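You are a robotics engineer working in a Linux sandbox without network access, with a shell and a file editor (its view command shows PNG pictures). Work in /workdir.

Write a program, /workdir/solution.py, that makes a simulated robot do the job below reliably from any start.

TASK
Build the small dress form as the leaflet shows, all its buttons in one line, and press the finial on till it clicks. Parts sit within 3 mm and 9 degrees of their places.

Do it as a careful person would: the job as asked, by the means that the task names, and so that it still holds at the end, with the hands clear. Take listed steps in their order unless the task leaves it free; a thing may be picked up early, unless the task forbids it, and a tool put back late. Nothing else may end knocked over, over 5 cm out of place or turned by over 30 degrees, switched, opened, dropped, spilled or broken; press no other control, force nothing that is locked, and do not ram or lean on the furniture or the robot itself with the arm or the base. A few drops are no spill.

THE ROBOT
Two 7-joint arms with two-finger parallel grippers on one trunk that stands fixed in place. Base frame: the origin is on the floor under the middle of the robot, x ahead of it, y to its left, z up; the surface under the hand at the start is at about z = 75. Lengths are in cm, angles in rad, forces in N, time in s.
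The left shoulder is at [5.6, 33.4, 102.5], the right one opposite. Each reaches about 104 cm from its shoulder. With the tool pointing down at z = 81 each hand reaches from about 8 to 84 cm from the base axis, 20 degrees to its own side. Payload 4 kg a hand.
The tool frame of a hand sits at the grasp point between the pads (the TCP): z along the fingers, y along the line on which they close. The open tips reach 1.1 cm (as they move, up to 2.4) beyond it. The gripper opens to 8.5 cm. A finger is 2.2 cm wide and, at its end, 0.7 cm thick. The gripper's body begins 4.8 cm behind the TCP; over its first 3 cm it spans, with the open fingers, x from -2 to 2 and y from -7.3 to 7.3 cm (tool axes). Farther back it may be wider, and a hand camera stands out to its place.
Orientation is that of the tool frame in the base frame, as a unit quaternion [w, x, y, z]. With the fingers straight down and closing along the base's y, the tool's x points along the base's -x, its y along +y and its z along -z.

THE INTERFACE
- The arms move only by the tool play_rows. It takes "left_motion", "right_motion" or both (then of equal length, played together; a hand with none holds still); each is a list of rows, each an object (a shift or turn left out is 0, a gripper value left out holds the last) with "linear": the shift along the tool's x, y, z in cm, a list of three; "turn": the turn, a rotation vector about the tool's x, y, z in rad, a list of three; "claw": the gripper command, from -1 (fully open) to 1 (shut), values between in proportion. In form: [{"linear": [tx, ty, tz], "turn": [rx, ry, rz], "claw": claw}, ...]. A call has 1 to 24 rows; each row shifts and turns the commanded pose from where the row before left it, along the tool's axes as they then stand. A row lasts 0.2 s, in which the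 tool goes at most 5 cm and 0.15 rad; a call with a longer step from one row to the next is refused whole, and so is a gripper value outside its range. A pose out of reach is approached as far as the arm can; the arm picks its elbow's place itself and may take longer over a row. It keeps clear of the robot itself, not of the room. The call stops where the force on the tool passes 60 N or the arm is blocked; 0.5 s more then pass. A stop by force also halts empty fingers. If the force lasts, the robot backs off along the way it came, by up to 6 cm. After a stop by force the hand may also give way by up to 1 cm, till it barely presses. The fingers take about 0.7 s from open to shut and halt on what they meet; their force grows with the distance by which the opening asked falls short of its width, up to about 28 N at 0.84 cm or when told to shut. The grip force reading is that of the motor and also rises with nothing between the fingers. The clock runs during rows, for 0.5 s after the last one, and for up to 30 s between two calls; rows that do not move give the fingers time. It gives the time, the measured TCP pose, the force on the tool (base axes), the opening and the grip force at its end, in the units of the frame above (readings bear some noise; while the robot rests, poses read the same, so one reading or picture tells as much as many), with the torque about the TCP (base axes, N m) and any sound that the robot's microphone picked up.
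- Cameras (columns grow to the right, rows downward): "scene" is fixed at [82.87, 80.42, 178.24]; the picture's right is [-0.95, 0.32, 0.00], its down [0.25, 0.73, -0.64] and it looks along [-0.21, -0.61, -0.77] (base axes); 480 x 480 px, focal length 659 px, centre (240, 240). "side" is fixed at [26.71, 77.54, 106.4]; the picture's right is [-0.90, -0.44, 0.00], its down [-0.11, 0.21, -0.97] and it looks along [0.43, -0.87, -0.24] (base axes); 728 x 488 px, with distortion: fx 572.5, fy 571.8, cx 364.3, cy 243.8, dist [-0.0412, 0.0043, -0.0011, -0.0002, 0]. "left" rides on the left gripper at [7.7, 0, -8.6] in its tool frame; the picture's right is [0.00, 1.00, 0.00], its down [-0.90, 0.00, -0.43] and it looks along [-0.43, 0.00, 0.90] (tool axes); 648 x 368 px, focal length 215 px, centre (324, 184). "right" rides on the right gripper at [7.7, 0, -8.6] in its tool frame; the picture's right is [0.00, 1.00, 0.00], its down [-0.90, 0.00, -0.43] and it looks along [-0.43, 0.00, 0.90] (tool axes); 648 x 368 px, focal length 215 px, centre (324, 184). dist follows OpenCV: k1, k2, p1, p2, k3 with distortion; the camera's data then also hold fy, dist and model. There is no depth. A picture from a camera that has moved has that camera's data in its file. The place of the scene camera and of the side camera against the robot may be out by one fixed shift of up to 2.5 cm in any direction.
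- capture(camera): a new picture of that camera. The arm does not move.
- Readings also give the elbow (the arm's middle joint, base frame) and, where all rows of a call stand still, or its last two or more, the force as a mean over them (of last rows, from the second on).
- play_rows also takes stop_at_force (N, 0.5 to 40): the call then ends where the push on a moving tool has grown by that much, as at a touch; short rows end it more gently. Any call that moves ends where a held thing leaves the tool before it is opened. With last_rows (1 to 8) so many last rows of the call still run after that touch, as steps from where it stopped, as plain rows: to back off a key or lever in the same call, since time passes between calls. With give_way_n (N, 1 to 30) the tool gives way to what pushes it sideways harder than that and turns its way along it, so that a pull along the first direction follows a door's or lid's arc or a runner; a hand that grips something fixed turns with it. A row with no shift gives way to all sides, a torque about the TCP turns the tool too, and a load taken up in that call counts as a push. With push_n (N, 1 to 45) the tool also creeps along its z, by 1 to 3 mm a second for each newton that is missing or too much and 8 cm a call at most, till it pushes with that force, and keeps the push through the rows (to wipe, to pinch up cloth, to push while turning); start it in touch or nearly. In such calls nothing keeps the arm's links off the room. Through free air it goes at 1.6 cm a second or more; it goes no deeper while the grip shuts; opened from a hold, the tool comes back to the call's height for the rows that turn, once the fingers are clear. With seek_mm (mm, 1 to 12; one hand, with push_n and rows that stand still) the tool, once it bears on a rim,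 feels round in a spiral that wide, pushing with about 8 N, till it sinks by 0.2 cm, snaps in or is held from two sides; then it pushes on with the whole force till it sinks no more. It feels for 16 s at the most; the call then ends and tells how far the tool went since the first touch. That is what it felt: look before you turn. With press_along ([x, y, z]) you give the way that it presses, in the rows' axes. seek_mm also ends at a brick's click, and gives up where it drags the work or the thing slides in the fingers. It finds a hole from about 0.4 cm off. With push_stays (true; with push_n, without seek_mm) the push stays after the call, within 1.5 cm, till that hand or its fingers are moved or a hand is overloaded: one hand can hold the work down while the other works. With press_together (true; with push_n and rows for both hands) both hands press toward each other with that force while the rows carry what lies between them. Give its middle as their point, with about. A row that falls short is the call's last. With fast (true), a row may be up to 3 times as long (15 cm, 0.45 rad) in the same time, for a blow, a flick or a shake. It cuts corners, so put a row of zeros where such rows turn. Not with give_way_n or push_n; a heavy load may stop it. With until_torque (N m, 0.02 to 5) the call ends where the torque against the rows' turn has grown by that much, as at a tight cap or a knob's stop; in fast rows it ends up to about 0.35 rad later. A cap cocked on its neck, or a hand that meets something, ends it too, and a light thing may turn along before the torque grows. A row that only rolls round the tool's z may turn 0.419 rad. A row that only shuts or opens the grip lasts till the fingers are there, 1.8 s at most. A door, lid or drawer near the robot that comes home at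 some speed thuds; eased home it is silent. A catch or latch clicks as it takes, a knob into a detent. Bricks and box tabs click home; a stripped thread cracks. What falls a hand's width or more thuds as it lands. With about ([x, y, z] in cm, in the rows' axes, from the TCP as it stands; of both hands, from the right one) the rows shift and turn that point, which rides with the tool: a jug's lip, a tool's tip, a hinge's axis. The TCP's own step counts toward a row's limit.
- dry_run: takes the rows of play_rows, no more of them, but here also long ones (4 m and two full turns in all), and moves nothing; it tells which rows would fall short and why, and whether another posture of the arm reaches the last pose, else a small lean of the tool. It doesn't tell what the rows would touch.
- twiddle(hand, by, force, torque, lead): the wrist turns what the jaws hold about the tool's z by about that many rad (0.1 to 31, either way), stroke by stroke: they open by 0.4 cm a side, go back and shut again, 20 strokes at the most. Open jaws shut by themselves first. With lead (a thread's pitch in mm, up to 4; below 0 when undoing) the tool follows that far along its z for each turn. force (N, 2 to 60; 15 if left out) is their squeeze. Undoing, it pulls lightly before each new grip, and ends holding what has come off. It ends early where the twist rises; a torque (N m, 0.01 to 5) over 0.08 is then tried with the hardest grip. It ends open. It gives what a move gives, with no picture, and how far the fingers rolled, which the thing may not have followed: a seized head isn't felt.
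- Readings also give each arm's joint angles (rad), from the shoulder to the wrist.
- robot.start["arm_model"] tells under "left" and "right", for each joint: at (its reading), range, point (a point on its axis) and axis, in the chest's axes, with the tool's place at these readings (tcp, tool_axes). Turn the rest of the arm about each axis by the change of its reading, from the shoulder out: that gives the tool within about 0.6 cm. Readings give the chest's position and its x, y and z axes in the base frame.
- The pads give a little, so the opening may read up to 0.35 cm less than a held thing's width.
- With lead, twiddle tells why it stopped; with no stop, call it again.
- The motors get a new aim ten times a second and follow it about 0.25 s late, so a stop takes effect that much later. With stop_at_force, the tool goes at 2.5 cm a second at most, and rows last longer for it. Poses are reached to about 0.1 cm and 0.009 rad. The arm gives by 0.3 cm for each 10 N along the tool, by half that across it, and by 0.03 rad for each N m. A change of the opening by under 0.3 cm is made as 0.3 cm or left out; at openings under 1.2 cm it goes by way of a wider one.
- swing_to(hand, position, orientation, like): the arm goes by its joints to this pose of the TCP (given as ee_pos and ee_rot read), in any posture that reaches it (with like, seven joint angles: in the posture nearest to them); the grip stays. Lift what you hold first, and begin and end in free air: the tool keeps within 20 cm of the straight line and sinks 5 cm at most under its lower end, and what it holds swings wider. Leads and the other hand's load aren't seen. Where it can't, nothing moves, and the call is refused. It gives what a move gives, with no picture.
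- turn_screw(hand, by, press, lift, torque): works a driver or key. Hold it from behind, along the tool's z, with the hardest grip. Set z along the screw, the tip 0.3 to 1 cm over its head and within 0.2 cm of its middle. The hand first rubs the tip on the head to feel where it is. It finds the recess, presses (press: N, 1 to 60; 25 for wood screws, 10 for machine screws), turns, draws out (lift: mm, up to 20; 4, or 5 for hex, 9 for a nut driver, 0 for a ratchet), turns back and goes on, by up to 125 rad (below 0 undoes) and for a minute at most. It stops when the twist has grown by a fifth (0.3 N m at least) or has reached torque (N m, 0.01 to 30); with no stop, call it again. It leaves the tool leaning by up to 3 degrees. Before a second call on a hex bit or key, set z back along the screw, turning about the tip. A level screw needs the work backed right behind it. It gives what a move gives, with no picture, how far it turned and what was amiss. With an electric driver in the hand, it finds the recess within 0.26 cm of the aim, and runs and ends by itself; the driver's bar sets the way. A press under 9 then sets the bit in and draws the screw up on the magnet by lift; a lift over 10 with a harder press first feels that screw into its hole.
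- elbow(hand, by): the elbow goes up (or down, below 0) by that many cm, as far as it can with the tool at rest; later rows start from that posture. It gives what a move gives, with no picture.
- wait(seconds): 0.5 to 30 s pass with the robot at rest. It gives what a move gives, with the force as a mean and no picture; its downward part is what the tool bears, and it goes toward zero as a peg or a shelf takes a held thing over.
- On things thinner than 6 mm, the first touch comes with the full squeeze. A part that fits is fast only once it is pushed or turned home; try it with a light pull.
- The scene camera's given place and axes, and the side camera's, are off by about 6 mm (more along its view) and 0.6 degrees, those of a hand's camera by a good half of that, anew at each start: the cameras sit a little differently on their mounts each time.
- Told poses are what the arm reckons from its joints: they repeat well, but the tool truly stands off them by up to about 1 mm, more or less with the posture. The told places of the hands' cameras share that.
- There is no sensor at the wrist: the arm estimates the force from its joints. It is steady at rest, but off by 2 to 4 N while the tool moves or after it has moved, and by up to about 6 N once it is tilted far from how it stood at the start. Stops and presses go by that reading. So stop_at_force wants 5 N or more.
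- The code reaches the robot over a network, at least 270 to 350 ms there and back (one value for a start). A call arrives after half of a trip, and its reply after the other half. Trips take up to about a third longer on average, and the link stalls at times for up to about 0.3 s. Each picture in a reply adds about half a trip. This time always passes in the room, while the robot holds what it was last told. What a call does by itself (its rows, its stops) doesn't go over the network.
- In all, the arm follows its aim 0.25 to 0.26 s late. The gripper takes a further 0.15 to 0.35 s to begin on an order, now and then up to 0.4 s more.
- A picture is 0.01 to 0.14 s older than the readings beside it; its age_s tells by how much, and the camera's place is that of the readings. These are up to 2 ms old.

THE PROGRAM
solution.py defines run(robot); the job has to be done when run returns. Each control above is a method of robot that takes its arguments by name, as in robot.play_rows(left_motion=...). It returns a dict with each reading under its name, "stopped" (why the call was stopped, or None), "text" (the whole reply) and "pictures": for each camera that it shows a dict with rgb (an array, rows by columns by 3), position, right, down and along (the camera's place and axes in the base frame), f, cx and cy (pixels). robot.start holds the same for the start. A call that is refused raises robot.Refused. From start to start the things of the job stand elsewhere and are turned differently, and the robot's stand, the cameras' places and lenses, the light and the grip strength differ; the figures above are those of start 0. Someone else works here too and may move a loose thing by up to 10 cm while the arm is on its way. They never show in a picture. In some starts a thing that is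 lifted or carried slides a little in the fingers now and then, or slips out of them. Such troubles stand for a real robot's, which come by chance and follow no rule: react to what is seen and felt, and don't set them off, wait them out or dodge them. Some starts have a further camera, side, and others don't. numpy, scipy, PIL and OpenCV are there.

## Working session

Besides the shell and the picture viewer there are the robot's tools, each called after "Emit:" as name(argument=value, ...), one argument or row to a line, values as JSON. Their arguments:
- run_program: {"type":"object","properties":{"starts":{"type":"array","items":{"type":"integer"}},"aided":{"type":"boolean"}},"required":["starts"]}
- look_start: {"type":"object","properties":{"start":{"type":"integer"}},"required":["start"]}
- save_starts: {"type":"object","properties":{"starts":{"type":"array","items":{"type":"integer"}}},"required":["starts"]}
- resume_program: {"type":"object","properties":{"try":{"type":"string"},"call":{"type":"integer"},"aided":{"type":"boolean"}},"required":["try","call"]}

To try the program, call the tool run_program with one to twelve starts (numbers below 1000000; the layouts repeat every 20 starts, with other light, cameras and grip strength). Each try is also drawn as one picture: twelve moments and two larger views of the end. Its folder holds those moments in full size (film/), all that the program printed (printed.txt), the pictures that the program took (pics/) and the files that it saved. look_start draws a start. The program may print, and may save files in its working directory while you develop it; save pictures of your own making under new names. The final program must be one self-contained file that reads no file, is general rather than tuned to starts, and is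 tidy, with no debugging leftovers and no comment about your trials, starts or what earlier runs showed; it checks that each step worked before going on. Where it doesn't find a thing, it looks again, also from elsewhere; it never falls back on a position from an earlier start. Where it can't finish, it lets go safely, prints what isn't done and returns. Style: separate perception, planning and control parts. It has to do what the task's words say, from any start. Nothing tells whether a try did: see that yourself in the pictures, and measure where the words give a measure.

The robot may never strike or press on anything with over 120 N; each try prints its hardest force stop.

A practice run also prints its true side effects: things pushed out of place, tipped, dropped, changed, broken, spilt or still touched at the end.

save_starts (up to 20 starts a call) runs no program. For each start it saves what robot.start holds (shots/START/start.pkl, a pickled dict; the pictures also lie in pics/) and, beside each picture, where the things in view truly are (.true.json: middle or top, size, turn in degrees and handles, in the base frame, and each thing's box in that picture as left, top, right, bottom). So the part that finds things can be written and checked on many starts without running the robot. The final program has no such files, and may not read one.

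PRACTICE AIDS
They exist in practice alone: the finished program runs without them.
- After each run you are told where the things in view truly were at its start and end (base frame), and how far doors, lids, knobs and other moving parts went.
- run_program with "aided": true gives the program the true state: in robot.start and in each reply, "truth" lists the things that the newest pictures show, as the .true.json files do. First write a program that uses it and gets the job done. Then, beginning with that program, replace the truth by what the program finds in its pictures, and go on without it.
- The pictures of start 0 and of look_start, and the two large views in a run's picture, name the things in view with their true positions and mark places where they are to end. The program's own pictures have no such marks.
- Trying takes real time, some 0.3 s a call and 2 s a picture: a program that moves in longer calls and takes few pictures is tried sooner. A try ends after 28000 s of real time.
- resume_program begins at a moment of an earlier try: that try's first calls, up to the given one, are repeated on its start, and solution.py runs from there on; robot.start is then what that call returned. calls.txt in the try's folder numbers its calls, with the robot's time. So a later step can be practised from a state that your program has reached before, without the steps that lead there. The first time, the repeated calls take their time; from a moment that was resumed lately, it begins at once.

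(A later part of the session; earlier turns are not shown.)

```bash
cd /workdir && cat src/40_chain.py src/42_plan.py
```

```text
# ======================================================================================
# Planning: the arm's joints, the room that the hand needs, and the choice of grips.
# ======================================================================================

class Chain:
    """The joints of one arm, from the model that the robot gives at the start."""

    MARGIN = np.array([0.15, 0.15, 0.15, 0.1, 0.15, 0.1, 0.12])

    def __init__(self, start, side):
        model = start["arm_model"][side]
        chest = make_pose(start["chest position"], np.array(start["chest axes"]).T)
        self.sign = 1 if side == "left" else -1
        self.low, self.high = np.array(model["range"]).T + [self.MARGIN, -self.MARGIN]
        self.points = transform(chest, np.array(model["point"] + [model["tcp"]]))
        self.axes = unit(np.array(model["axis"]) @ chest[:3, :3].T)
        self.tool = Rotation.from_matrix(chest[:3, :3] @ np.array(model["tool_axes"]).T).as_matrix()
        self.points, self.axes, stretched = self.forward(-np.array(model["at"]))
        self.tool = stretched[:3, :3]
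        self.shoulder = np.array([*self.points[0, :2], self.points[1, 2]])
        self.upper, self.fore, self.hand = np.diff(self.points[[1, 3, 5, 7], 2])

    def forward(self, joints):
        """The joints' places (and the tool's), the joints' axes and the tool's pose."""
        turned, points, axes = np.eye(3), [self.points[0]], []
        for axis, angle, link in zip(self.axes, joints, np.diff(self.points, axis=0)):
            axes.append(turned @ axis)
            turned = turned @ rotation(axis * angle)
            points.append(points[-1] + turned @ link)
        return np.array(points), np.array(axes), make_pose(points[-1], turned @ self.tool)

    def follow(self, joints, pose):
        """The least joint motion that brings the tool to a nearby pose, as the arm does it."""
        weights = np.array([0.01, 0.01, 0.01, 1.0, 1.0, 1.0])
        for _ in range(8):
            points, axes, now = self.forward(joints)
            spin = cv2.Rodrigues(pose[:3, :3] @ now[:3, :3].T)[0].ravel()
            error = np.r_[pose[:3, 3] - now[:3, 3], spin] * weights
            if np.linalg.norm(error) < 1e-3:
                return joints if np.all((joints > self.low) & (joints < self.high)) else None
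            jacobian = np.vstack([np.cross(axes, points[-1] - points[:-1]).T, axes.T]) * weights[:, None]
            joints = joints + jacobian.T @ np.linalg.solve(jacobian @ jacobian.T + 1e-5 * np.eye(6), error)
        return None

    def solve(self, pose, swivel, bend):
        """Joints for a pose, with the elbow swung outward by `swivel` and the wrist bent to `bend` (+1, -1)."""
        reach = pose[:3, 3] - self.hand * pose[:3, 2] - self.shoulder
        distance = np.linalg.norm(reach)
        cosine = (self.upper ** 2 + distance ** 2 - self.fore ** 2) / (2 * self.upper * distance)
        if cosine >= 1:
            return None
        along = reach / distance
        left = unit(np.cross(UP, along))
        aside = np.cos(swivel) * np.cross(along, left) + self.sign * np.sin(swivel) * left
        upper = cosine * along + np.sqrt(1 - cosine ** 2) * aside
        fore = unit(reach - self.upper * upper)
        hinge = unit(np.cross(upper, fore))
        shoulder = np.column_stack([np.cross(hinge, upper), hinge, upper])
        elbow = np.arccos(upper @ fore)
        wrist = (shoulder @ rotation([0.0, elbow, 0.0])).T @ pose[:3, :3] @ self.tool.T
        first, last = (self._euler(matrix) for matrix in (shoulder, wrist))
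        if bend < 0:
            last = last * [1, -1, 1] + [np.pi, 0.0, np.pi]
        senses = self.axes[:, 1] + self.axes[:, 2]
        return self.follow(wrap(np.r_[first, elbow, last] * np.sign(senses)), pose)

    @staticmethod
    def _euler(matrix):
        """The turns about z, y and z that make up a rotation."""
        return np.array([np.arctan2(matrix[1, 2], matrix[0, 2]), np.arccos(np.clip(matrix[2, 2], -1, 1)),
                         np.arctan2(matrix[2, 1], -matrix[2, 0])])

    def limbs(self, joints):
        """Points along the forearm (the first six) and the hand."""
        points = self.forward(joints)[0]
        return np.vstack([np.linspace(points[3], points[5], 6), np.linspace(points[5], points[7], 5)[1:]])

    def stretch(self, pose):
        """How far the wrist is from the shoulder."""
        return np.linalg.norm(pose[:3, 3] - self.hand * pose[:3, 2] - self.shoulder)

    def reaches(self, pose):
        return any(self.solve(pose, swivel, bend) is not None for bend in (1, -1) for swivel in (0.7, 0.2, 1.1))


WIDEST = 8.53
LEAN = 1.03
HOVER = 5.0
SKEW = 0.3
MARGINS = (0.7, 0.4, 0.15)
TURNS = (0.0, 0.5, -0.5, 1.0, -1.0)
WRIST_HOME = np.array([38.0, 46.0, 142.0])


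def home_pose(chain, axes):
    """Where an arm waits, and changes its posture, with its tool turned this way."""
    return make_pose(WRIST_HOME * [1, chain.sign, 1] + chain.hand * axes[:, 2], axes)


@dataclass
class Grip:
    """A way to take a part: the hand's yaw against the part's own, and its lean."""

    part: Part
    yaw: float
    lean: float

    @cached_property
    def span(self):
        """The part's extent along the line on which the fingers close."""
        across = self.part.points @ heading(self.yaw + np.pi / 2)
        return across.min(), across.max()

    @property
    def width(self):
        return self.span[1] - self.span[0]

    @property
    def skew(self):
        """The angle at which the pads meet the line between their two points of contact."""
        across = heading(self.yaw + np.pi / 2)
        reach = self.part.points @ across
        chord = self.part.points[np.argmax(reach)] - self.part.points[np.argmin(reach)]
        return np.arccos(min(unit(chord[:2]) @ across[:2], 1.0))

    @property
    def opening(self):
        return round(min(self.width + 1.8, WIDEST), 1)

    def tool(self, pose):
        """The tool's pose for the part at this pose: pads across its middle, just clear of its underside."""
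        axes, tip = hand_axes(self.yaw, self.lean), fingertip(self.width)
        middle = axes @ [-1.1 * np.sin(self.lean) / np.sin(LEAN), 0.0, tip - 0.25]
        lowest = axes[2] @ [-1.1 * np.sign(self.lean), 0.0, tip]
        position = np.mean(self.span) * heading(self.yaw + np.pi / 2) - middle
        return pose @ make_pose([*position[:2], self.part.held_from - lowest], axes)

    @cached_property
    def loaded(self):
        """The points of the hand with the part in it."""
        return np.vstack([hand_points(self.opening), transform(np.linalg.inv(self.tool(np.eye(4))), self.part.points[::3])])


@dataclass
class Nudge(Grip):
    """Not a grip: the fingertips, a little apart, stand behind the part to slide it toward `course`."""

    course: float
    opening = 1.4

    def tool(self, pose):
        axes, forward = hand_axes(self.yaw, self.lean), heading(self.course)
        points = hand_points(self.opening) @ axes.T
        lift = 0.5 - points[:, 2].min()
        front = np.max(points[points[:, 2] + lift < self.part.height + 0.3] @ forward)
        back = np.min(self.part.points @ forward) - 0.6
        middle = self.part.points.mean(0) @ heading(self.course + np.pi / 2) * heading(self.course + np.pi / 2)
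        return pose @ make_pose(middle + (back - front) * forward + lift * UP, axes)


@dataclass
class Press(Grip):
    """Not a grip: the shut fingers lie level on top of the part, to press it down with their side."""

    opening = 0.0

    @property
    def loaded(self):
        return hand_points(self.opening)

    def tool(self, pose):
        axes = hand_axes(self.yaw, self.lean)
        return pose @ make_pose(self.part.height * UP - axes @ [-1.1, 0.0, fingertip(self.opening) - 1.2], axes)


def sight_poses(chain, grip, stand):
    """Two tool poses from which the camera sees both the held part and the rod, and the one over the rod."""
    over = grip.tool(at_height(stand, TIP + 1.0))
    back, aside = heading(yaw_of(stand) + grip.yaw), over[:3, 1]
    if aside @ (chain.shoulder - over[:3, 3]) < 0:
        aside = -aside
    return [shifted(over, 2.0 * back + (grip.width / 2 + 6.0) * aside),
            shifted(over, (3.0 + 1.6 * grip.part.radius) * back), over]


@dataclass
class Trip:
    """An arm's way from home to a part at `source`, on with it to `goal`, and back home."""

    task: str
    side: str
    grip: Grip
    source: np.ndarray
    goal: np.ndarray
    posture: np.ndarray
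    inward: list
    carry: list
    outward: list


class Space:
    """The room over the table in which a hand may work on one part."""

    def __init__(self, scene, part, margin):
        self.scene, self.part = scene, part
        self.beside_rod = self._surroundings(margin)
        self.near = np.maximum(self.beside_rod, self._form(margin + 0.3))
        self.far = np.maximum(self._surroundings(margin + 0.6), self._form(margin + 1.5))

    @staticmethod
    def _heights(things, margin):
        tops = [(transform(pose, part.points)[:, 2].max() + margin) * footprint(part, pose, margin) for part, pose in things]
        return np.max(tops, axis=0) if tops else 0.0

    def _surroundings(self, margin):
        """How high the hand must stay over each cell to clear the clutter and the other loose parts."""
        clutter = cv2.dilate(np.where(self.scene.clutter > TABLE, self.scene.clutter + margin, 0.0), disc(margin))
        others = [(part, pose) for part, pose in self.scene.lying.items() if part is not self.part]
        return np.maximum(clutter, self._heights(others, margin))

    def _form(self, margin):
        """How high the hand must stay over each cell to clear the stand and what is on it."""
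        foot = at_height(self.scene.stand, TABLE)
        built = [(part, self.scene.place_of(part)) for part in self.scene.built]
        return self._heights([(FOOT, foot), (HUB, foot), (BARE_ROD, foot)] + built, margin)

    def admits(self, pose, points, heights=None):
        placed = transform(pose, points)
        return np.all(placed[:, 2] > (self.near if heights is None else heights)[cells(placed)])

    def admits_grip(self, grip, pose):
        tool = grip.tool(pose)
        return self.admits(tool, hand_points(grip.opening)) and self.admits(shifted(tool, HOVER * UP), grip.loaded)

    def ways(self, start, goal, points, turn=0.0):
        """Up to three free ways, as lists of waypoints, on which the hand turns about the vertical."""
        a, b = start[:3, 3], goal[:3, 3]
        low = min(a[2], b[2])
        detours = [[np.array(via)] for via in itertools.product(range(36, 77, 10), range(-40, 41, 10), (low, low + 6, 106))]
        detours.sort(key=lambda vias: np.linalg.norm(np.diff([a, *vias, b], axis=0), axis=1).sum())
        hops = [[end + max(z - end[2], 0) * UP for end in (a, b)] for z in (low + 4, low + 10, 104)]
        exits = [[end + 10 * heading(yaw) + 4 * UP] for yaw in np.pi * np.array([1.0, 0.5, 1.5]) for end in (a, b)]
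        found = []
        for vias in [[]] + detours[:10] + hops[:2] + exits + detours[10:70] + hops[2:]:
            stops = np.array([a, *vias, b])
            shares = np.r_[0, np.cumsum(np.linalg.norm(np.diff(stops, axis=0), axis=1) + 1e-3)]
            shares /= shares[-1]
            marks = np.union1d(shares, np.linspace(0, 1, int(abs(turn) / 2) + 2))[1:]
            waypoints = [make_pose([np.interp(mark, shares, stop) for stop in stops.T],
                                   rotation(mark * turn * UP) @ start[:3, :3]) for mark in marks]
            if all(self.admits(pose, points, self.near if cdist([pose[:3, 3]], [a, b]).min() < 7 else self.far)
                   for pose in interpolate(start, waypoints, 1.5, 0.12)):
                found.append(waypoints)
                if len(found) == 3:
                    break
        return found


class Planner:
    """Plans trips for one part in the scene as it is now."""

    def __init__(self, scene, part, chains, postures, margin):
        self.scene, self.part, self.chains, self.postures = scene, part, chains, postures
        self.pose = scene.lying.get(part)
        self.space = Space(scene, part, margin)
        self.resting = {side: chains[side].limbs(joints) for side, joints in postures.items()}

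    def _follow(self, side, joints, start, waypoints):
        """The arm's joints after it has gone through the waypoints, or None if it can't."""
        chain, other = self.chains[side], self.resting["right" if side == "left" else "left"]
        for pose in interpolate(start, waypoints, 5.0, 0.2):
            joints = chain.follow(joints, pose)
            if joints is None or abs(joints[5]) < 0.25:
                return None
            limbs = chain.limbs(joints)
            if cdist(limbs, other).min() < 19 or np.any(limbs[:6, 2] - 6 < self.space.far[cells(limbs[:6])]):
                return None
        return joints

    def _take(self, side, joints, start, ways, then=()):
        """The first of the ways that the arm can follow, with its joints after that and the moves `then`."""
        for way in ways if joints is not None else ():
            end = self._follow(side, joints, start, [*way, *then])
            if end is not None:
                return way, end
        return None, None

    def _trip(self, task, side, grip, pose, goal, turn, work):
        """Plan the way to the part at `pose`, the carry to the moves `work`, and the way home from them."""
        chain, tool, empty = self.chains[side], grip.tool(pose), hand_points(grip.opening)
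        hover = shifted(tool, HOVER * UP)
        postures = [chain.solve(tool, swivel, bend)
                    for swivel, bend in itertools.product((0.7, 0.35, 1.0, 1.3), (-1, 1) if grip.lean >= LEAN else (1,))]
        postures = [self._take(side, joints, tool, [[hover]])[1] for joints in postures]
        postures = [joints for joints in postures if joints is not None]
        if not postures or not all(chain.reaches(stop) for stop in work):
            return None
        carries = self.space.ways(hover, work[0], grip.loaded, turn)
        entries, exits = (carries and self.space.ways(end, home_pose(chain, end[:3, :3]), empty) for end in (hover, work[-1]))
        for joints in postures if entries and exits else ():
            carry, done = self._take(side, joints, hover, carries, work[1:])
            outward = self._take(side, done, work[-1], exits)[0]
            inward, posture = self._take(side, joints if outward else None, hover, entries)
            if inward:
                return Trip(task, side, grip, pose, goal, posture, inward[::-1] + [hover], carry, outward)
        return None

    @cached_property
    def stances(self):
        """The arms and grips with which a leaning hand can run the part down the rod, the easiest first."""
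        stand, found = self.scene.stand, []
        yaws = (0.0, np.pi) if self.part.keyed else np.linspace(0, 2 * np.pi, 12, endpoint=False)
        for (side, chain), yaw in itertools.product(self.chains.items(), yaws):
            grip = Grip(self.part, yaw, LEAN)
            seated = grip.tool(self.scene.place_of(self.part))
            reach = chain.stretch(seated)
            strain = abs(reach - 50) + 8 * abs(wrap(yaw_of(stand) + yaw - 2.6 * chain.sign)) + 6 * abs(np.sin(yaw))
            if reach < 69 and self.space.admits(seated, hand_points(grip.opening), self.space.beside_rod):
                found.append((strain, side, grip))
        return [stance[1:] for stance in sorted(found, key=itemgetter(0))[:4]]

    def finishing(self, pose, stances):
        """A trip that takes the part, lying at this pose, to its place on the rod. None if there is none."""
        stand, place = self.scene.stand, self.scene.place_of(self.part)
        turns = [wrap(yaw_of(stand) - yaw_of(pose))] if self.part.keyed else TURNS
        for turn, (side, grip) in itertools.product(turns, stances):
            lying = upright(*pose[:3, 3], yaw_of(stand) - turn)
            if abs(turn) < 1.2 and self.space.admits_grip(grip, lying):
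                aside, behind, over = sight_poses(self.chains[side], grip, stand)
                work = [aside, behind, over, grip.tool(place), over, shifted(behind, 4.0 * UP)]
                trip = self._trip("mount", side, grip, lying, place, turn, work)
                if trip:
                    return trip
        return None

    def direct(self):
        return self.finishing(self.pose, self.stances)

    def pressing(self):
        """A trip that looks at the part, which sits on the rod, and then presses it down."""
        place, options = self.scene.place_of(self.part), []
        for (side, chain), yaw in itertools.product(self.chains.items(), np.arange(24) * np.pi / 12):
            press = Press(self.part, yaw, np.pi / 2)
            strain = abs(chain.stretch(press.tool(place)) - 50) + 8 * abs(wrap(yaw_of(place) + yaw - 2.6 * chain.sign))
            options.append((strain, side, press))
        for _, side, press in sorted(options, key=itemgetter(0)):
            tool = press.tool(place)
            look = nudged(tool, [1.0, -5.0 * self.chains[side].sign, -9.0, 0.0, 0.0, 0.0])
            work = [look, shifted(tool, 2.0 * UP), tool, shifted(tool, HOVER * UP)]
            if all(self.space.admits(pose, press.loaded, self.space.beside_rod) for pose in work):
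                trip = self._trip("press", side, press, place, place, 0.0, work)
                if trip:
                    return trip
        return None

    @cached_property
    def upright_grips(self):
        """Grips from above that fit in beside the part's neighbours, as (side, grip), the surest first."""
        options = []
        for (side, chain), step, lean in itertools.product(self.chains.items(), range(24), (0.0, 0.25, -0.25, 0.5, 0.75)):
            grip = Grip(self.part, step * np.pi / 12, lean)
            reach = chain.stretch(shifted(grip.tool(self.pose), HOVER * UP))
            awry = self.part.oblong * (0 if step % 12 == 0 else 1.5 if step % 6 == 0 else 2 + abs(np.sin(2 * grip.yaw)))
            aside = abs(wrap(yaw_of(self.pose) + grip.yaw - 2.8 * chain.sign))
            if reach < 72 and grip.width < WIDEST - 0.9 and (awry == 0 or grip.skew < SKEW and not self.part.on_side):
                options.append((awry + 2 * abs(lean) + max(reach - 60, 0) / 8 + 0.1 * aside, side, grip))
        free = (option[1:] for option in sorted(options, key=itemgetter(0)) if self.space.admits_grip(option[2], self.pose))
        return list(itertools.islice(free, 8))

    def _free_spots(self, cost, room=0.6):
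        """Spots with room for the part, in the order of their cost."""
        free = self.scene.table & (cv2.dilate(self.space.near, disc(self.part.radius + room)) == 0)
        spots = GRID[::5, ::5][free[::5, ::5]]
        return spots[np.argsort(np.linalg.norm(spots - self.pose[:2, 3], axis=1) + cost(spots))]

    def _handy_yaw(self, side, grip):
        """How the part should lie to be taken in this stance."""
        return yaw_of(self.scene.stand)

    def _stages(self, side, grip):
        """Poses on the table from which the leaning hand can take the part, the handiest first."""
        stand, offered = self.scene.stand, []
        for turn in TURNS:
            for spot in self._free_spots(lambda spots: 0.7 * np.linalg.norm(spots - stand[:2, 3], axis=1)):
                stage = upright(*spot, TABLE, self._handy_yaw(side, grip) - turn)
                if (all(np.linalg.norm(spot - other) > 5 or turn != angle for other, angle in offered)
                        and 33 < self.chains[side].stretch(grip.tool(stage)) < 68 and self.space.admits_grip(grip, stage)):
                    offered.append((spot, turn))
                    yield stage

    def _shift(self, stage, keep_yaw):
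        """A trip that takes the part from above and sets it down at the stage."""
        least = wrap(yaw_of(stage) - yaw_of(self.pose))
        turns = (least, least - np.copysign(2 * np.pi, least)) if keep_yaw else (0.0, 1.0, -1.0)
        for (side, grip), turn in itertools.product(self.upright_grips, turns):
            goal = upright(*stage[:3, 3], yaw_of(self.pose) + turn)
            down, over = grip.tool(goal), shifted(grip.tool(goal), HOVER * UP)
            if abs(turn) < 4.2 and self.space.admits_grip(grip, goal):
                trip = self._trip("shift", side, grip, self.pose, goal, turn, [over, down, over])
                if trip:
                    return trip
        return None

    def staging(self):
        """A trip that sets the part down where, and as, it can be taken to the rod. None if there is none."""
        for stance in self.stances if self.upright_grips else ():
            for stage in itertools.islice(self._stages(*stance), 10):
                trip = self.finishing(stage, [stance]) and self._shift(stage, self.part.oblong)
                if trip:
                    return trip
        return None

    def shelvings(self):
        """Trips that set the part down somewhere else, well away from the rod."""
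        offered = [self.pose[:2, 3]]
        for spot in self._free_spots(lambda spots: 0.0) if self.upright_grips else ():
            if np.linalg.norm(spot - self.scene.stand[:2, 3]) > 17 and cdist([spot], offered).min() > 7:
                offered.append(spot)
                trip = self._shift(upright(*spot, TABLE), False)
                if trip:
                    yield trip

    def _slide(self, way, course):
        """A trip that slides the part through these poses."""
        for lean, side, yaw in itertools.product((0.0, 0.25, 0.5), self.chains, (course, course + np.pi)):
            nudge = Nudge(self.part, yaw, lean, course)
            start, end = nudge.tool(way[0]), nudge.tool(way[-1])
            if all(self.space.admits(nudge.tool(pose), hand_points(nudge.opening)) for pose in way):
                work = [shifted(start, HOVER * UP), start, end, shifted(end, HOVER * UP)]
                trip = self._trip("nudge", side, nudge, self.pose, way[-1], 0.0, work)
                if trip:
                    return trip
        return None

    def nudging(self):
        """A trip that slides the part out of a tight spot to where the fingers fit round it."""
        on_table = cv2.dilate(np.uint8(self.scene.table), disc(4.0))
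        courses = sorted(np.arange(24) * np.pi / 12, key=lambda course: abs(np.sin(2 * course)))
        for length, course in itertools.product((3.0, 5.0, 8.0, 11.0), courses):
            way = [nudged(self.pose, [*step * heading(course), 0, 0, 0]) for step in np.arange(0.0, length + 0.1)]
            if not on_table[cells(way[-1][:3, 3])] or not all(self.space.admits(pose, self.part.points) for pose in way[1:]):
                continue
            there = replace(self.scene, lying={**self.scene.lying, self.part: way[-1]})
            onward = type(self)(there, self.part, self.chains, self.postures, MARGINS[0])
            trip = onward.upright_grips and self._slide(way, course)
            if trip and (onward.direct() or onward.staging()):
                return trip
        return None


class Righter(Planner):
    """Plans trips for a fallen part, which the hand pitches over about the line between its pads.

    A round part is turned by a right angle at a time. A slice is stood on its end, just past its balance.
    """

    @cached_property
    def stances(self):
        if self.part.keyed:
            ways = [(0.0, LEAN), (np.pi, LEAN)]
        elif self.part.on_side:
            ways = [(np.pi, LEAN - np.pi / 2), (0.0, LEAN)]
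        else:
            ways = [(yaw, LEAN - np.pi / 2) for yaw in np.arange(6) * np.pi / 3]
        return [(side, Grip(self.part, *way)) for way in ways for side in self.chains]

    def _handy_yaw(self, side, grip):
        return 2.0 * self.chains[side].sign - grip.yaw

    def _pitched(self, grip, level):
        """The pose in which to let go of the part, for it to come to rest near the pose `level`."""
        pitch = (2.0 if self.part.keyed else np.pi / 2) * -np.sign(grip.lean)
        axes = rotation(pitch * heading(grip.yaw + np.pi / 2))
        foot = 0.55 * self.part.radius * self.part.keyed * heading(grip.yaw)
        goal = level @ make_pose(foot - axes @ self.part.points.mean(0), axes)
        hand = transform(grip.tool(goal), hand_points(grip.opening))
        lowest = min(transform(goal, self.part.points)[:, 2].min(), hand[:, 2].min() - 0.3)
        return shifted(goal, (TABLE - lowest) * UP)

    def _tipping(self, side, grip, pose, spot, turn):
        level = upright(*spot, TABLE, yaw_of(pose) + turn)
        goal = self._pitched(grip, level)
        high, down = grip.tool(shifted(level, 10.0 * UP)), grip.tool(goal)
        over = shifted(down, HOVER * UP)
        if all(self.space.admits(tool, grip.loaded) for tool in interpolate(down, [over, high], 2.0, 0.12)):
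            trip = self._trip("tip", side, grip, pose, goal, turn, [high, over, down, over])
            return trip and replace(trip, carry=trip.carry + [over])
        return None

    def finishing(self, pose, stances):
        """A trip that turns over the part, lying at this pose. None if there is none."""
        spots = []
        for spot in self._free_spots(lambda spots: 2 * np.linalg.norm(spots - self._middle, axis=1), 1.5):
            if len(spots) < 6 and all(np.linalg.norm(spot - other) > 6 for other in spots):
                spots.append(spot)
        for side, grip in stances:
            if self.chains[side].reaches(grip.tool(pose)) and self.space.admits_grip(grip, pose):
                for turn, spot in itertools.product((0.0, 0.8, -0.8), spots):
                    trip = self._tipping(side, grip, pose, spot, turn)
                    if trip:
                        return trip
        return None

    @cached_property
    def _middle(self):
        return GRID[self.scene.table].mean(0)


def plan_part(scene, part, chains, postures):
    """The next trip for a part: straight to its task if that can be, else to a better spot on the table."""
    planner = Righter if part.is_really else Planner
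    roomy, snug, tight = (planner(scene, part, chains, postures, margin) for margin in MARGINS)
    return (roomy.direct() or snug.direct() or roomy.staging() or snug.staging() or snug.nudging()
            or tight.direct() or tight.staging() or tight.nudging())


def plan_clearing(scene, other, part, chains, postures):
    """A trip that moves another part aside, to a spot from which it does not hinder this one."""
    for margin in MARGINS:
        for trip in itertools.islice(Planner(scene, other, chains, postures, margin).shelvings(), 3):
            if plan_part(replace(scene, lying={**scene.lying, other: trip.goal}), part, chains, postures):
                return trip
    return None


def plan_trip(scene, part, chains, postures):
    """The next trip of the job. Parts that are in the way, or that the growing form would shut in, go first."""
    def distances(pose):
        return {other: np.linalg.norm((there - pose)[:2, 3]) for other, there in scene.lying.items() if other is not part}

    if part in scene.built:
        return Planner(scene, part, chains, postures, MARGINS[0]).pressing()
    grown, part = replace(scene, built=scene.built + [part]), scene.as_it_lies(part)
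    if part is None:
        return None
    shut_in = [other for other, distance in distances(scene.stand).items()
               if distance < 17 and not Planner(grown, other, chains, postures, MARGINS[0]).upright_grips]
    neighbours = [other for other, _ in sorted(distances(scene.lying[part]).items(), key=itemgetter(1))[:3]]
    for other in shut_in + [part] + neighbours:
        trip = plan_part(scene, part, chains, postures) if other is part else plan_clearing(scene, other, part, chains, postures)
        if trip:
            return trip
    return None
```

```bash
cd /workdir && cat src/50_arm.py src/60_job.py
```

```text
# ======================================================================================
# Control: moving one arm, and noticing when a move does not go as planned.
# ======================================================================================

class Setback(Exception):
    """A step did not work out; it may on another try."""


class Link:
    """The robot with its newest readings, and whether the last sound of a push fit was that of going home."""

    def __init__(self, robot):
        self.robot = robot
        self.readings = dict(robot.start)
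        self.clicked = False

    def call(self, control, **arguments):
        try:
            reply = getattr(self.robot, control)(**arguments)
        except self.robot.Refused as refusal:
            raise Setback(f"{control} was refused: {refusal}") from refusal
        self.readings.update(reply)
        for sound in re.findall("snap|click|pop", reply.get("heard") or ""):
            self.clicked = sound != "pop"
        extra={k:v for k,v in reply.items() if not k.startswith(('left','right','chest','stopped')) and k not in('t','text','pictures','truth','taken')}  #DBG
        if extra or reply.get('stopped'): note('    !', reply.get('t'), extra, (reply['stopped'] or '')[:150].replace('the force on the tool changed by as much as was asked; the commanded pose now lies on the row','touch')[:110])  #DBG
        return reply


class Arm:
    """One arm with its gripper and camera."""

    def __init__(self, link, side):
        self.link, self.side = link, side
        self.chain = Chain(link.readings, side)
        self.mount = None
        self.trail = []

    def read(self, name):
        return np.array(self.link.readings[f"{self.side}_{name}"])

    @property
    def pose(self):
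        w, x, y, z = self.read("ee_rot")
        return make_pose(self.read("ee_pos"), Rotation.from_quat([x, y, z, w]).as_matrix())

    @property
    def opening(self):
        return float(self.read("finger_gap"))

    def _play(self, rows, **options):
        return self.link.call("play_rows", **{f"{self.side}_motion": rows}, **options)

    def _glide(self, goal, shares, **options):
        """One call that takes the tool these shares of the straight way to the goal."""
        start = self.pose
        spin = rotation_vector(start[:3, :3].T @ goal[:3, :3])
        poses = [make_pose(start[:3, 3] + share * (goal - start)[:3, 3], start[:3, :3] @ rotation(share * spin))
                 for share in (0.0, *shares)]
        steps = [np.linalg.inv(before) @ after for before, after in zip(poses, poses[1:])]
        return self._play([{"linear": step[:3, 3].tolist(), "turn": rotation_vector(step[:3, :3]).tolist()}
                           for step in steps], **options)

    def move(self, *waypoints, pace=4.5):
        """Go through free air, easing into and out of each stretch."""
        for goal in interpolate(self.pose, waypoints, 13 * pace, 1.8):
            self.trail.append(self.pose)
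            distance, angle = gap_between(self.pose, goal)
            count = int(np.ceil(np.pi / 2 * max(distance / pace, angle / 0.14))) + 1
            shares = (1 - np.cos(np.pi * np.arange(1, count + 1) / count)) / 2
            stopped = self._glide(goal, [*shares, 1.0])["stopped"]
            distance, angle = gap_between(self.pose, goal)
            if distance > .45 or angle > .02: note('    short', self.side, round(distance,2), round(angle,3), self.read('joint angles'))  #DBG
            if stopped or distance > 1.0 or angle > 0.06:
                raise Setback(f"the {self.side} arm fell short: {stopped or 'out of reach'}")

    def feel(self, goal, step=0.5, force=7.0):
        """Go slowly toward the goal, and stop at a touch. True if something was touched."""
        self.trail.append(self.pose)
        for stop in interpolate(self.pose, [goal], 22 * step, 1.0):
            distance, angle = gap_between(self.pose, stop)
            count = min(int(max(distance / step, angle / 0.05)) + 1, 23)
            if self._glide(stop, [*np.arange(1, count + 1) / count, 1.0], stop_at_force=force)["stopped"]:
                return True
        return False

    def push_down(self, force):
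        """Bear down for a few seconds with this force on what the tool touches."""
        self._play([{"linear": [0.0, 0.0, 0.0]}] * 15, push_n=force, press_along=(-UP @ self.pose[:3, :3]).tolist())

    def ease_off(self):
        """Rise far enough to take up what the arm has given under a push."""
        self._glide(shifted(self.pose, 6.0 * UP), [*np.linspace(0.1, 1.0, 10), 1.0])

    def retrace(self, length=0):
        """Go back the way the hand came, until its trail has this length (below 0: by that many moves)."""
        for _ in self.trail[length:]:
            *earlier, last = self.trail
            with suppress(Setback):
                self.move(last, pace=3.0)
            self.trail = earlier

    def _swing_to(self, joints):
        pose = self.chain.forward(joints)[2]
        x, y, z, w = Rotation.from_matrix(pose[:3, :3]).as_quat().tolist()
        with suppress(Setback):
            self.link.call("swing_to", hand=self.side, position=pose[:3, 3].tolist(), orientation=[w, x, y, z],
                           like=joints.tolist())

    def swing(self, joints):
        """Change to another posture at home: in one go if the arm will, else in stages."""
        self.trail = []
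        for stages, tolerance in ((1, 0.1), (3, 0.3), (6, 0.3)):
            start = self.read("joint angles")
            if np.abs(start - joints).max() > tolerance:
                if stages > 1: note('    swing off', self.side, start, joints)  #DBG
                for stage in np.linspace(start, joints, stages + 1)[1:]:
                    self._swing_to(stage)
        if gap_between(self.pose, self.chain.forward(joints)[2])[0] > 5:
            raise Setback(f"the {self.side} arm did not reach its posture")

    def set_fingers(self, opening):
        self._play([{"claw": float(np.clip(1 - 2 * opening / WIDEST, -1, 1))}])

    def holds(self, grip):
        return -1.2 < self.opening - grip.width < 0.4

    def settle(self):
        self.link.call("wait", seconds=0.5)

    def look(self):
        self.settle()
        picture = self.link.call("capture", camera=self.side)["pictures"][self.side]
        return View(picture, self.pose, self.opening, np.eye(4) if self.mount is None else self.mount)


# ======================================================================================
# The job.
# ======================================================================================

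# Where the left hand looks at the table from, as (x, y, z, yaw, lean); the right hand mirrors it.
SURVEYS = [
    [(46, 30, 105, 0.0, 0.0), (54, 18, 104, 1.57, 0.0), (58, 0, 104, 2.2, 0.45),
     (72, 10, 104, 3.14, 0.45), (72, 32, 104, 3.14, 0.45), (52, 30, 104, 3.9, 0.0)],
    [(42, 12, 105, 0.0, 0.0), (50, 44, 104, 1.2, 0.0), (68, 42, 104, 2.6, 0.45),
     (68, 21, 104, 3.14, 0.45), (54, 4, 104, 3.14, 0.45), (42, 20, 104, 3.14, 0.45)],
]
# Where a hand looks at the rod from: how far beyond it and to its left, as seen from the shoulder.
CLOSE_UPS = [(-10.2, 7.0), (-3.2, 7.0), (-7.2, 0.0), (-3.2, -7.0), (-10.2, -7.0)]


class Job:
    def __init__(self, robot):
        self.robot = robot  #DBG
        self.link = Link(robot)
        self.arms = {side: Arm(self.link, side) for side in ("right", "left")}
        self.scene = Scene()
        self.surveyed = False

    def go_home(self, arm, yaw):
        """From high above the table, take the posture for looking down with this yaw."""
        arm.move(at_height(arm.pose, max(arm.pose[2, 3], 108.0)))
        arm.move(home_pose(arm.chain, arm.pose[:3, :3]))
        arm.swing(arm.chain.solve(home_pose(arm.chain, hand_axes(yaw * arm.chain.sign)), 0.7, 1))

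    def look_around(self, arm, spots):
        """Pictures from the spots. The first ones also tell how the camera sits on the hand."""
        sign, views = arm.chain.sign, []
        self.go_home(arm, 0.3)
        arm.set_fingers(WIDEST)
        for x, y, z, yaw, lean in spots:
            arm.move(make_pose([x, y * sign, z], hand_axes(yaw * sign, lean)))
            views.append(arm.look())
        arm.move(home_pose(arm.chain, arm.pose[:3, :3]))
        return views

    def survey(self):
        """Find the parts, the stand and the clutter. What is missed is looked for from other spots."""
        views, points = [], []
        for arm in self.arms.values():
            self.go_home(arm, 0.3)
        for spots in SURVEYS:
            for arm in self.arms.values():
                fresh = self.look_around(arm, spots)
                pairs = match_features(fresh)
                if arm.mount is None:
                    arm.mount = calibrate(fresh, pairs)
                views += fresh
                points.append(triangulate(pairs))
            if read_table(self.scene, views, np.vstack(points)):
                break
        note('survey', self.robot_time(), 'missing', [p.name for p in PARTS if not self.scene.as_it_lies(p) and p not in self.scene.built], 'fallen', [(p.name,p.on_side) for p in self.scene.lying if p.is_really])  #DBG
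        dump(self, 'survey', views=views, points=points)  #DBG
        if self.scene.stand is None or self.scene.clutter is None:
            raise Setback("the stand was not found")
        self.study_rod()
        self.surveyed = True

    def study_rod(self):
        """Find from close pictures how the flat rod is turned, and whether a missing part sits on it."""
        scene = self.scene
        foot = scene.stand[:3, 3]
        arm = self.arms["left" if foot[1] > 0 else "right"]
        away = np.arctan2(*(foot - arm.chain.shoulder)[1::-1])
        axes, views = hand_axes(away + np.pi, 0.45), []
        self.go_home(arm, 2.8)
        arm.move(make_pose([50.0, 25.0 * arm.chain.sign, 106.0], axes))
        for ahead, left in CLOSE_UPS:
            pose = make_pose(foot + ahead * heading(away) + left * heading(away + np.pi / 2) + 3.5 * UP, axes)
            if arm.chain.solve(pose, 0.7, 1) is not None:
                arm.move(pose)
                views.append(arm.look())
        arm.move(at_height(arm.pose, 108.0), home_pose(arm.chain, axes))
        fit = fit_rod(scene.built, foot, views)
        note('rod', P(fit.pose), round(fit.match,2), TR('foot'))  #DBG
        dump(self, 'rod', views=views)  #DBG
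        if fit.match < 0.4:
            raise Setback("the rod was not seen")
        turn = wrap(2 * (yaw_of(fit.pose) - yaw_of(scene.stand))) / 2
        if abs(turn) < 0.12 and any(part.keyed for part in scene.built):
            turn = 0.0
        scene.stand = upright(*fit.pose[:2, 3], TIP, yaw_of(scene.stand) + turn)
        part = scene.next_part
        if not scene.as_it_lies(part) and part not in scene.built and is_mounted(part, scene.place_of(part), views):
            scene.built.append(part)

    def spot(self, arm, part, expected):
        """Look at a part on the table from close by, and give its pose."""
        view = arm.look()
        score, fit = find_near(part, expected, [view])
        note('  spot', part.name, 'moved', np.round(gap_between(fit.pose, expected),2), 'score', round(score,2), round(fit.match,2), P(fit.pose), TR(part.name))  #DBG
        dump(self, 'spot', views=[view], part=part.name, expected=expected)  #DBG
        distance, angle = gap_between(fit.pose, expected)
        if score < 0.3 or distance > 1.0 or angle > 0.2:
            raise Setback(f"the {part.name} is not where it should be")
        self.scene.lying[part] = upright(*fit.pose[:2, 3], TABLE, yaw_of(fit.pose))
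        return self.scene.lying[part]

    def descend(self, arm, tool):
        """Bring the empty hand straight down to this pose."""
        arm.move(shifted(tool, HOVER * UP))
        if arm.feel(tool) and arm.pose[2, 3] > tool[2, 3] + 0.3:
            note('  blocked at', round(arm.pose[2,3]-tool[2,3],2), arm.read('ft_force'))  #DBG
            raise Setback("something is in the way of the fingers")

    def nudge(self, arm, trip):
        """Slide a part along the table with the fingertips."""
        self.descend(arm, trip.grip.tool(trip.source))
        arm.feel(trip.grip.tool(trip.goal), step=0.3)
        arm.move(shifted(arm.pose, 0.1 * (trip.source - trip.goal)[:3, 3]))
        arm.move(shifted(arm.pose, HOVER * UP))
        self.surveyed = False

    def pick_up(self, arm, grip, tool):
        self.descend(arm, tool)
        arm.set_fingers(grip.width - 1.6)
        note('  grip', round(grip.width,2), arm.opening, arm.read('grasp_force'), arm.read('ft_force'))  #DBG
        if not arm.holds(grip):
            arm.set_fingers(grip.opening)
            raise Setback(f"the fingers missed the {grip.part.name}")
        arm.retrace(-1)

    def set_down(self, arm, grip, tool):
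        """Lower the held part to the table, let go of it and rise again."""
        mark = len(arm.trail)
        if not arm.feel(shifted(tool, 1.0 * UP)) or arm.pose[2, 3] > tool[2, 3] + 1.2:
            arm.feel(shifted(tool, -0.15 * UP), step=0.2)
        note('  down', np.round((arm.pose - tool)[:3,3],2), arm.read('ft_force'), arm.opening)  #DBG
        arm.set_fingers(grip.opening)
        arm.retrace(mark)

    def aim(self, arm, grip):
        """Look at the rod and the held part from two spots. Gives the part's pose in the tool's frame."""
        part, scene, views = grip.part, self.scene, []
        for pose in sight_poses(arm.chain, grip, scene.stand)[:2]:
            arm.move(pose)
            views.append(arm.look())
        expected = np.linalg.inv(grip.tool(np.eye(4)))
        held = fit_held(part, expected, grip.yaw, views)
        hidden = [view.fingers | view.cover([transform(view.tool @ held.pose, part.points)], 3) for view in views]
        rod = fit_stand(scene.built, scene.stand, views, (6, 4, 2.5, 1.5, 1.5), 0.0, hidden)
        note('  held', D(np.linalg.inv(expected) @ held.pose), DEBUG['held'], held.count, P(arm.pose @ held.pose), TR(part.name))  #DBG
        note('  stand', P(rod.pose), round(rod.match,2), rod.count, TR('foot'))  #DBG
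        dump(self, 'aim', views=views, part=part.name, grip=(grip.yaw, grip.lean))  #DBG
        slide, tip = gap_between(held.pose, expected)
        if not arm.holds(grip) or slide > 0.8 or tip > 0.22:
            raise Setback(f"the {part.name} has shifted in the fingers")
        if rod.match < 0.4:
            raise Setback("the rod is not where it should be")
        scene.stand = upright(*rod.pose[:2, 3], TIP, yaw_of(scene.stand))
        return held

    def lower(self, arm, grip, held):
        """Run the held part down the rod. Gives the height at which it sticks, or None if it does not."""
        seat = seat_of(grip.part)

        def height():
            return (arm.pose @ held)[2, 3]

        over = at_height(self.scene.stand, TIP + 1.0) @ np.linalg.inv(held)
        arm.move(over, pace=2.0)
        arm.settle()
        arm.feel(shifted(over, (arm.pose - over)[:3, 3] / 2 - 0.5 * UP))
        for level, step, force in ((TIP - 2.8, 0.2, 7), (seat + 0.8, 0.5, 12), (seat - 0.25, 0.2, 7)):
            level, before = max(level, seat - 0.25), np.inf
            while level + 0.5 < height() < before - 0.15 and arm.holds(grip):
                before = height()
                arm.feel(shifted(arm.pose, (level - before) * UP), step, force)
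                note('    at', round(height() - seat,2), round(height(),2), arm.read('ft_force'), arm.opening)  #DBG
            if height() > level + 0.6:
                break
        seated = height() < seat + (0.7 if grip.part is FINIAL else 1.3 if seat < TIP - 4.0 else 0.35)
        return None if seated or not arm.holds(grip) else height()

    def thread(self, arm, grip):
        """Run the held part down the rod. If its slot catches on the rod's corners, it is tried a little turned."""
        scene, mark = self.scene, len(arm.trail)
        yaw, twists = yaw_of(scene.stand), itertools.cycle((0.08, -0.08, 0.0))
        try:
            for _ in range(4):
                held = self.aim(arm, grip)
                if held.match > 0.5:
                    stuck = self.lower(arm, grip, held.pose)
                    if stuck is None:
                        yaw = yaw_of(scene.stand)
                        return
                    if grip.part.keyed and TIP - 2.6 < stuck < TIP - 1.0:
                        scene.stand = upright(*scene.stand[:3, 3], yaw + next(twists))
                note('  RETRY')  #DBG
                arm.retrace(mark)
            raise Setback(f"the {grip.part.name} does not go onto the rod")
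        finally:
            scene.stand = upright(*scene.stand[:3, 3], yaw)

    @contextmanager
    def carrying(self, arm, trip):
        """Take up a part and carry it along the trip. After a setback it is put back, if it is still held."""
        grip, part = trip.grip, trip.grip.part
        tool = grip.tool(self.spot(arm, part, trip.source))
        self.pick_up(arm, grip, tool)
        mark = len(arm.trail)
        try:
            arm.move(*trip.carry)
            if not arm.holds(grip):
                raise Setback(f"the {part.name} has slipped out")
            yield
        except Setback:
            self.scene.dropped.add(part.upright)
            arm.retrace(mark)
            if arm.holds(grip):
                self.set_down(arm, grip, tool)
            raise

    def shift(self, arm, trip):
        """Take a part to another spot on the table."""
        with self.carrying(arm, trip):
            self.set_down(arm, trip.grip, trip.grip.tool(trip.goal))
            self.spot(arm, trip.grip.part, trip.goal)

    def tip(self, arm, trip):
        """Turn a fallen part over. How it then lies has to be seen."""
        with self.carrying(arm, trip):
            self.set_down(arm, trip.grip, trip.grip.tool(trip.goal))
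        self.surveyed = False

    def mount(self, arm, trip):
        """Put a part on the rod, let go of it and see that it sits there."""
        grip, part, scene = trip.grip, trip.grip.part, self.scene
        with self.carrying(arm, trip):
            mark, self.link.clicked = len(arm.trail), False
            self.thread(arm, grip)
            arm.set_fingers(grip.opening)
            _, behind, over = sight_poses(arm.chain, grip, scene.stand)
            arm.trail[mark + 1:] = [at_height(arm.pose, over[2, 3])]
            arm.retrace(-1)
            arm.move(shifted(behind, 4.0 * UP))
            view = arm.look()
            dump(self, 'mounted', views=[view], part=part.name)  #DBG
            if not is_mounted(part, scene.place_of(part), [view]):
                raise Setback(f"the {part.name} is not seen on the rod")
        del scene.lying[part]
        scene.built.append(part)

    def press(self, arm, trip):
        """Press the finial down, harder each time, until it is heard to go home."""
        tool = trip.grip.tool(trip.goal)
        arm.move(*trip.carry)
        view = arm.look()
        dump(self, 'press', views=[view])  #DBG
        if not is_mounted(FINIAL, trip.goal, [view]):
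            self.scene.built.remove(FINIAL)
            raise Setback("the finial is not seen on the rod")
        arm.move(shifted(tool, 2.0 * UP))
        arm.feel(shifted(tool, -0.1 * UP), step=0.2)
        note('  touch', (arm.pose-tool)[:3,3], arm.read('ft_force'), arm.opening)  #DBG
        for force in (15, 25, 35, 45):
            if not self.link.clicked:
                arm.push_down(force)
                note('  press', force, (arm.pose-tool)[:3,3], arm.read('ft_force'), self.link.clicked)  #DBG
        arm.ease_off()
        arm.move(shifted(tool, HOVER * UP))
        if not self.link.clicked:
            raise Setback("the finial was not heard to click")

    def make(self, trip):
        """Carry out a trip. After a setback the arm goes home the way it came."""
        arm = self.arms[trip.side]
        dump(self, 'state')  #DBG
        note(self.robot_time(), 'call', self.robot.calls, 'd', COUNT[0], trip.grip.part.name, trip.task, trip.side, 'lean', trip.grip.lean, 'yaw', round(trip.grip.yaw,2), 'to', P(trip.goal))  #DBG
        try:
            arm.swing(trip.posture)
            arm.set_fingers(trip.grip.opening)
            arm.move(*trip.inward)
            getattr(self, trip.task)(arm, trip)
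            arm.move(*trip.outward)
        except Setback:
            arm.retrace()
            raise

    def robot_time(self): return self.link.readings['t']  #DBG

    def advance(self):
        """Plan the next trip and make it."""
        part = self.scene.next_part
        chains = {side: arm.chain for side, arm in self.arms.items()}
        postures = {side: arm.read("joint angles") for side, arm in self.arms.items()}
        trip = plan_trip(self.scene, part, chains, postures)
        if not trip:
            dump(self, 'noplan')  #DBG
            raise Setback(f"no way was found to the {part.name}")
        self.make(trip)

    @property
    def done(self):
        return FINIAL in self.scene.built and self.link.clicked

    def build(self):
        """Make trip after trip. After each setback the table is surveyed anew."""
        steps, setbacks = Counter(), Counter()
        self.surveyed = bool(STATE)  #DBG
        while not self.done and steps[self.scene.next_part] < 20 and setbacks[self.scene.next_part] < 6:
            part = self.scene.next_part
            steps[part] += 1
            try:
                (self.advance if self.surveyed else self.survey)()
            except Setback as setback:
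                print(f"Setback: {setback}.")
                note('SETBACK', self.robot_time(), setback)  #DBG
                setbacks[part] += 1
                self.surveyed = False
        if not self.done:
            print("Not done:", self.scene.next_part.name)


def run(robot):
    robot = Spy(robot)  #DBG
    if STATE: return restore(Job(robot)).build()  #DBG
    Job(robot).build()
```

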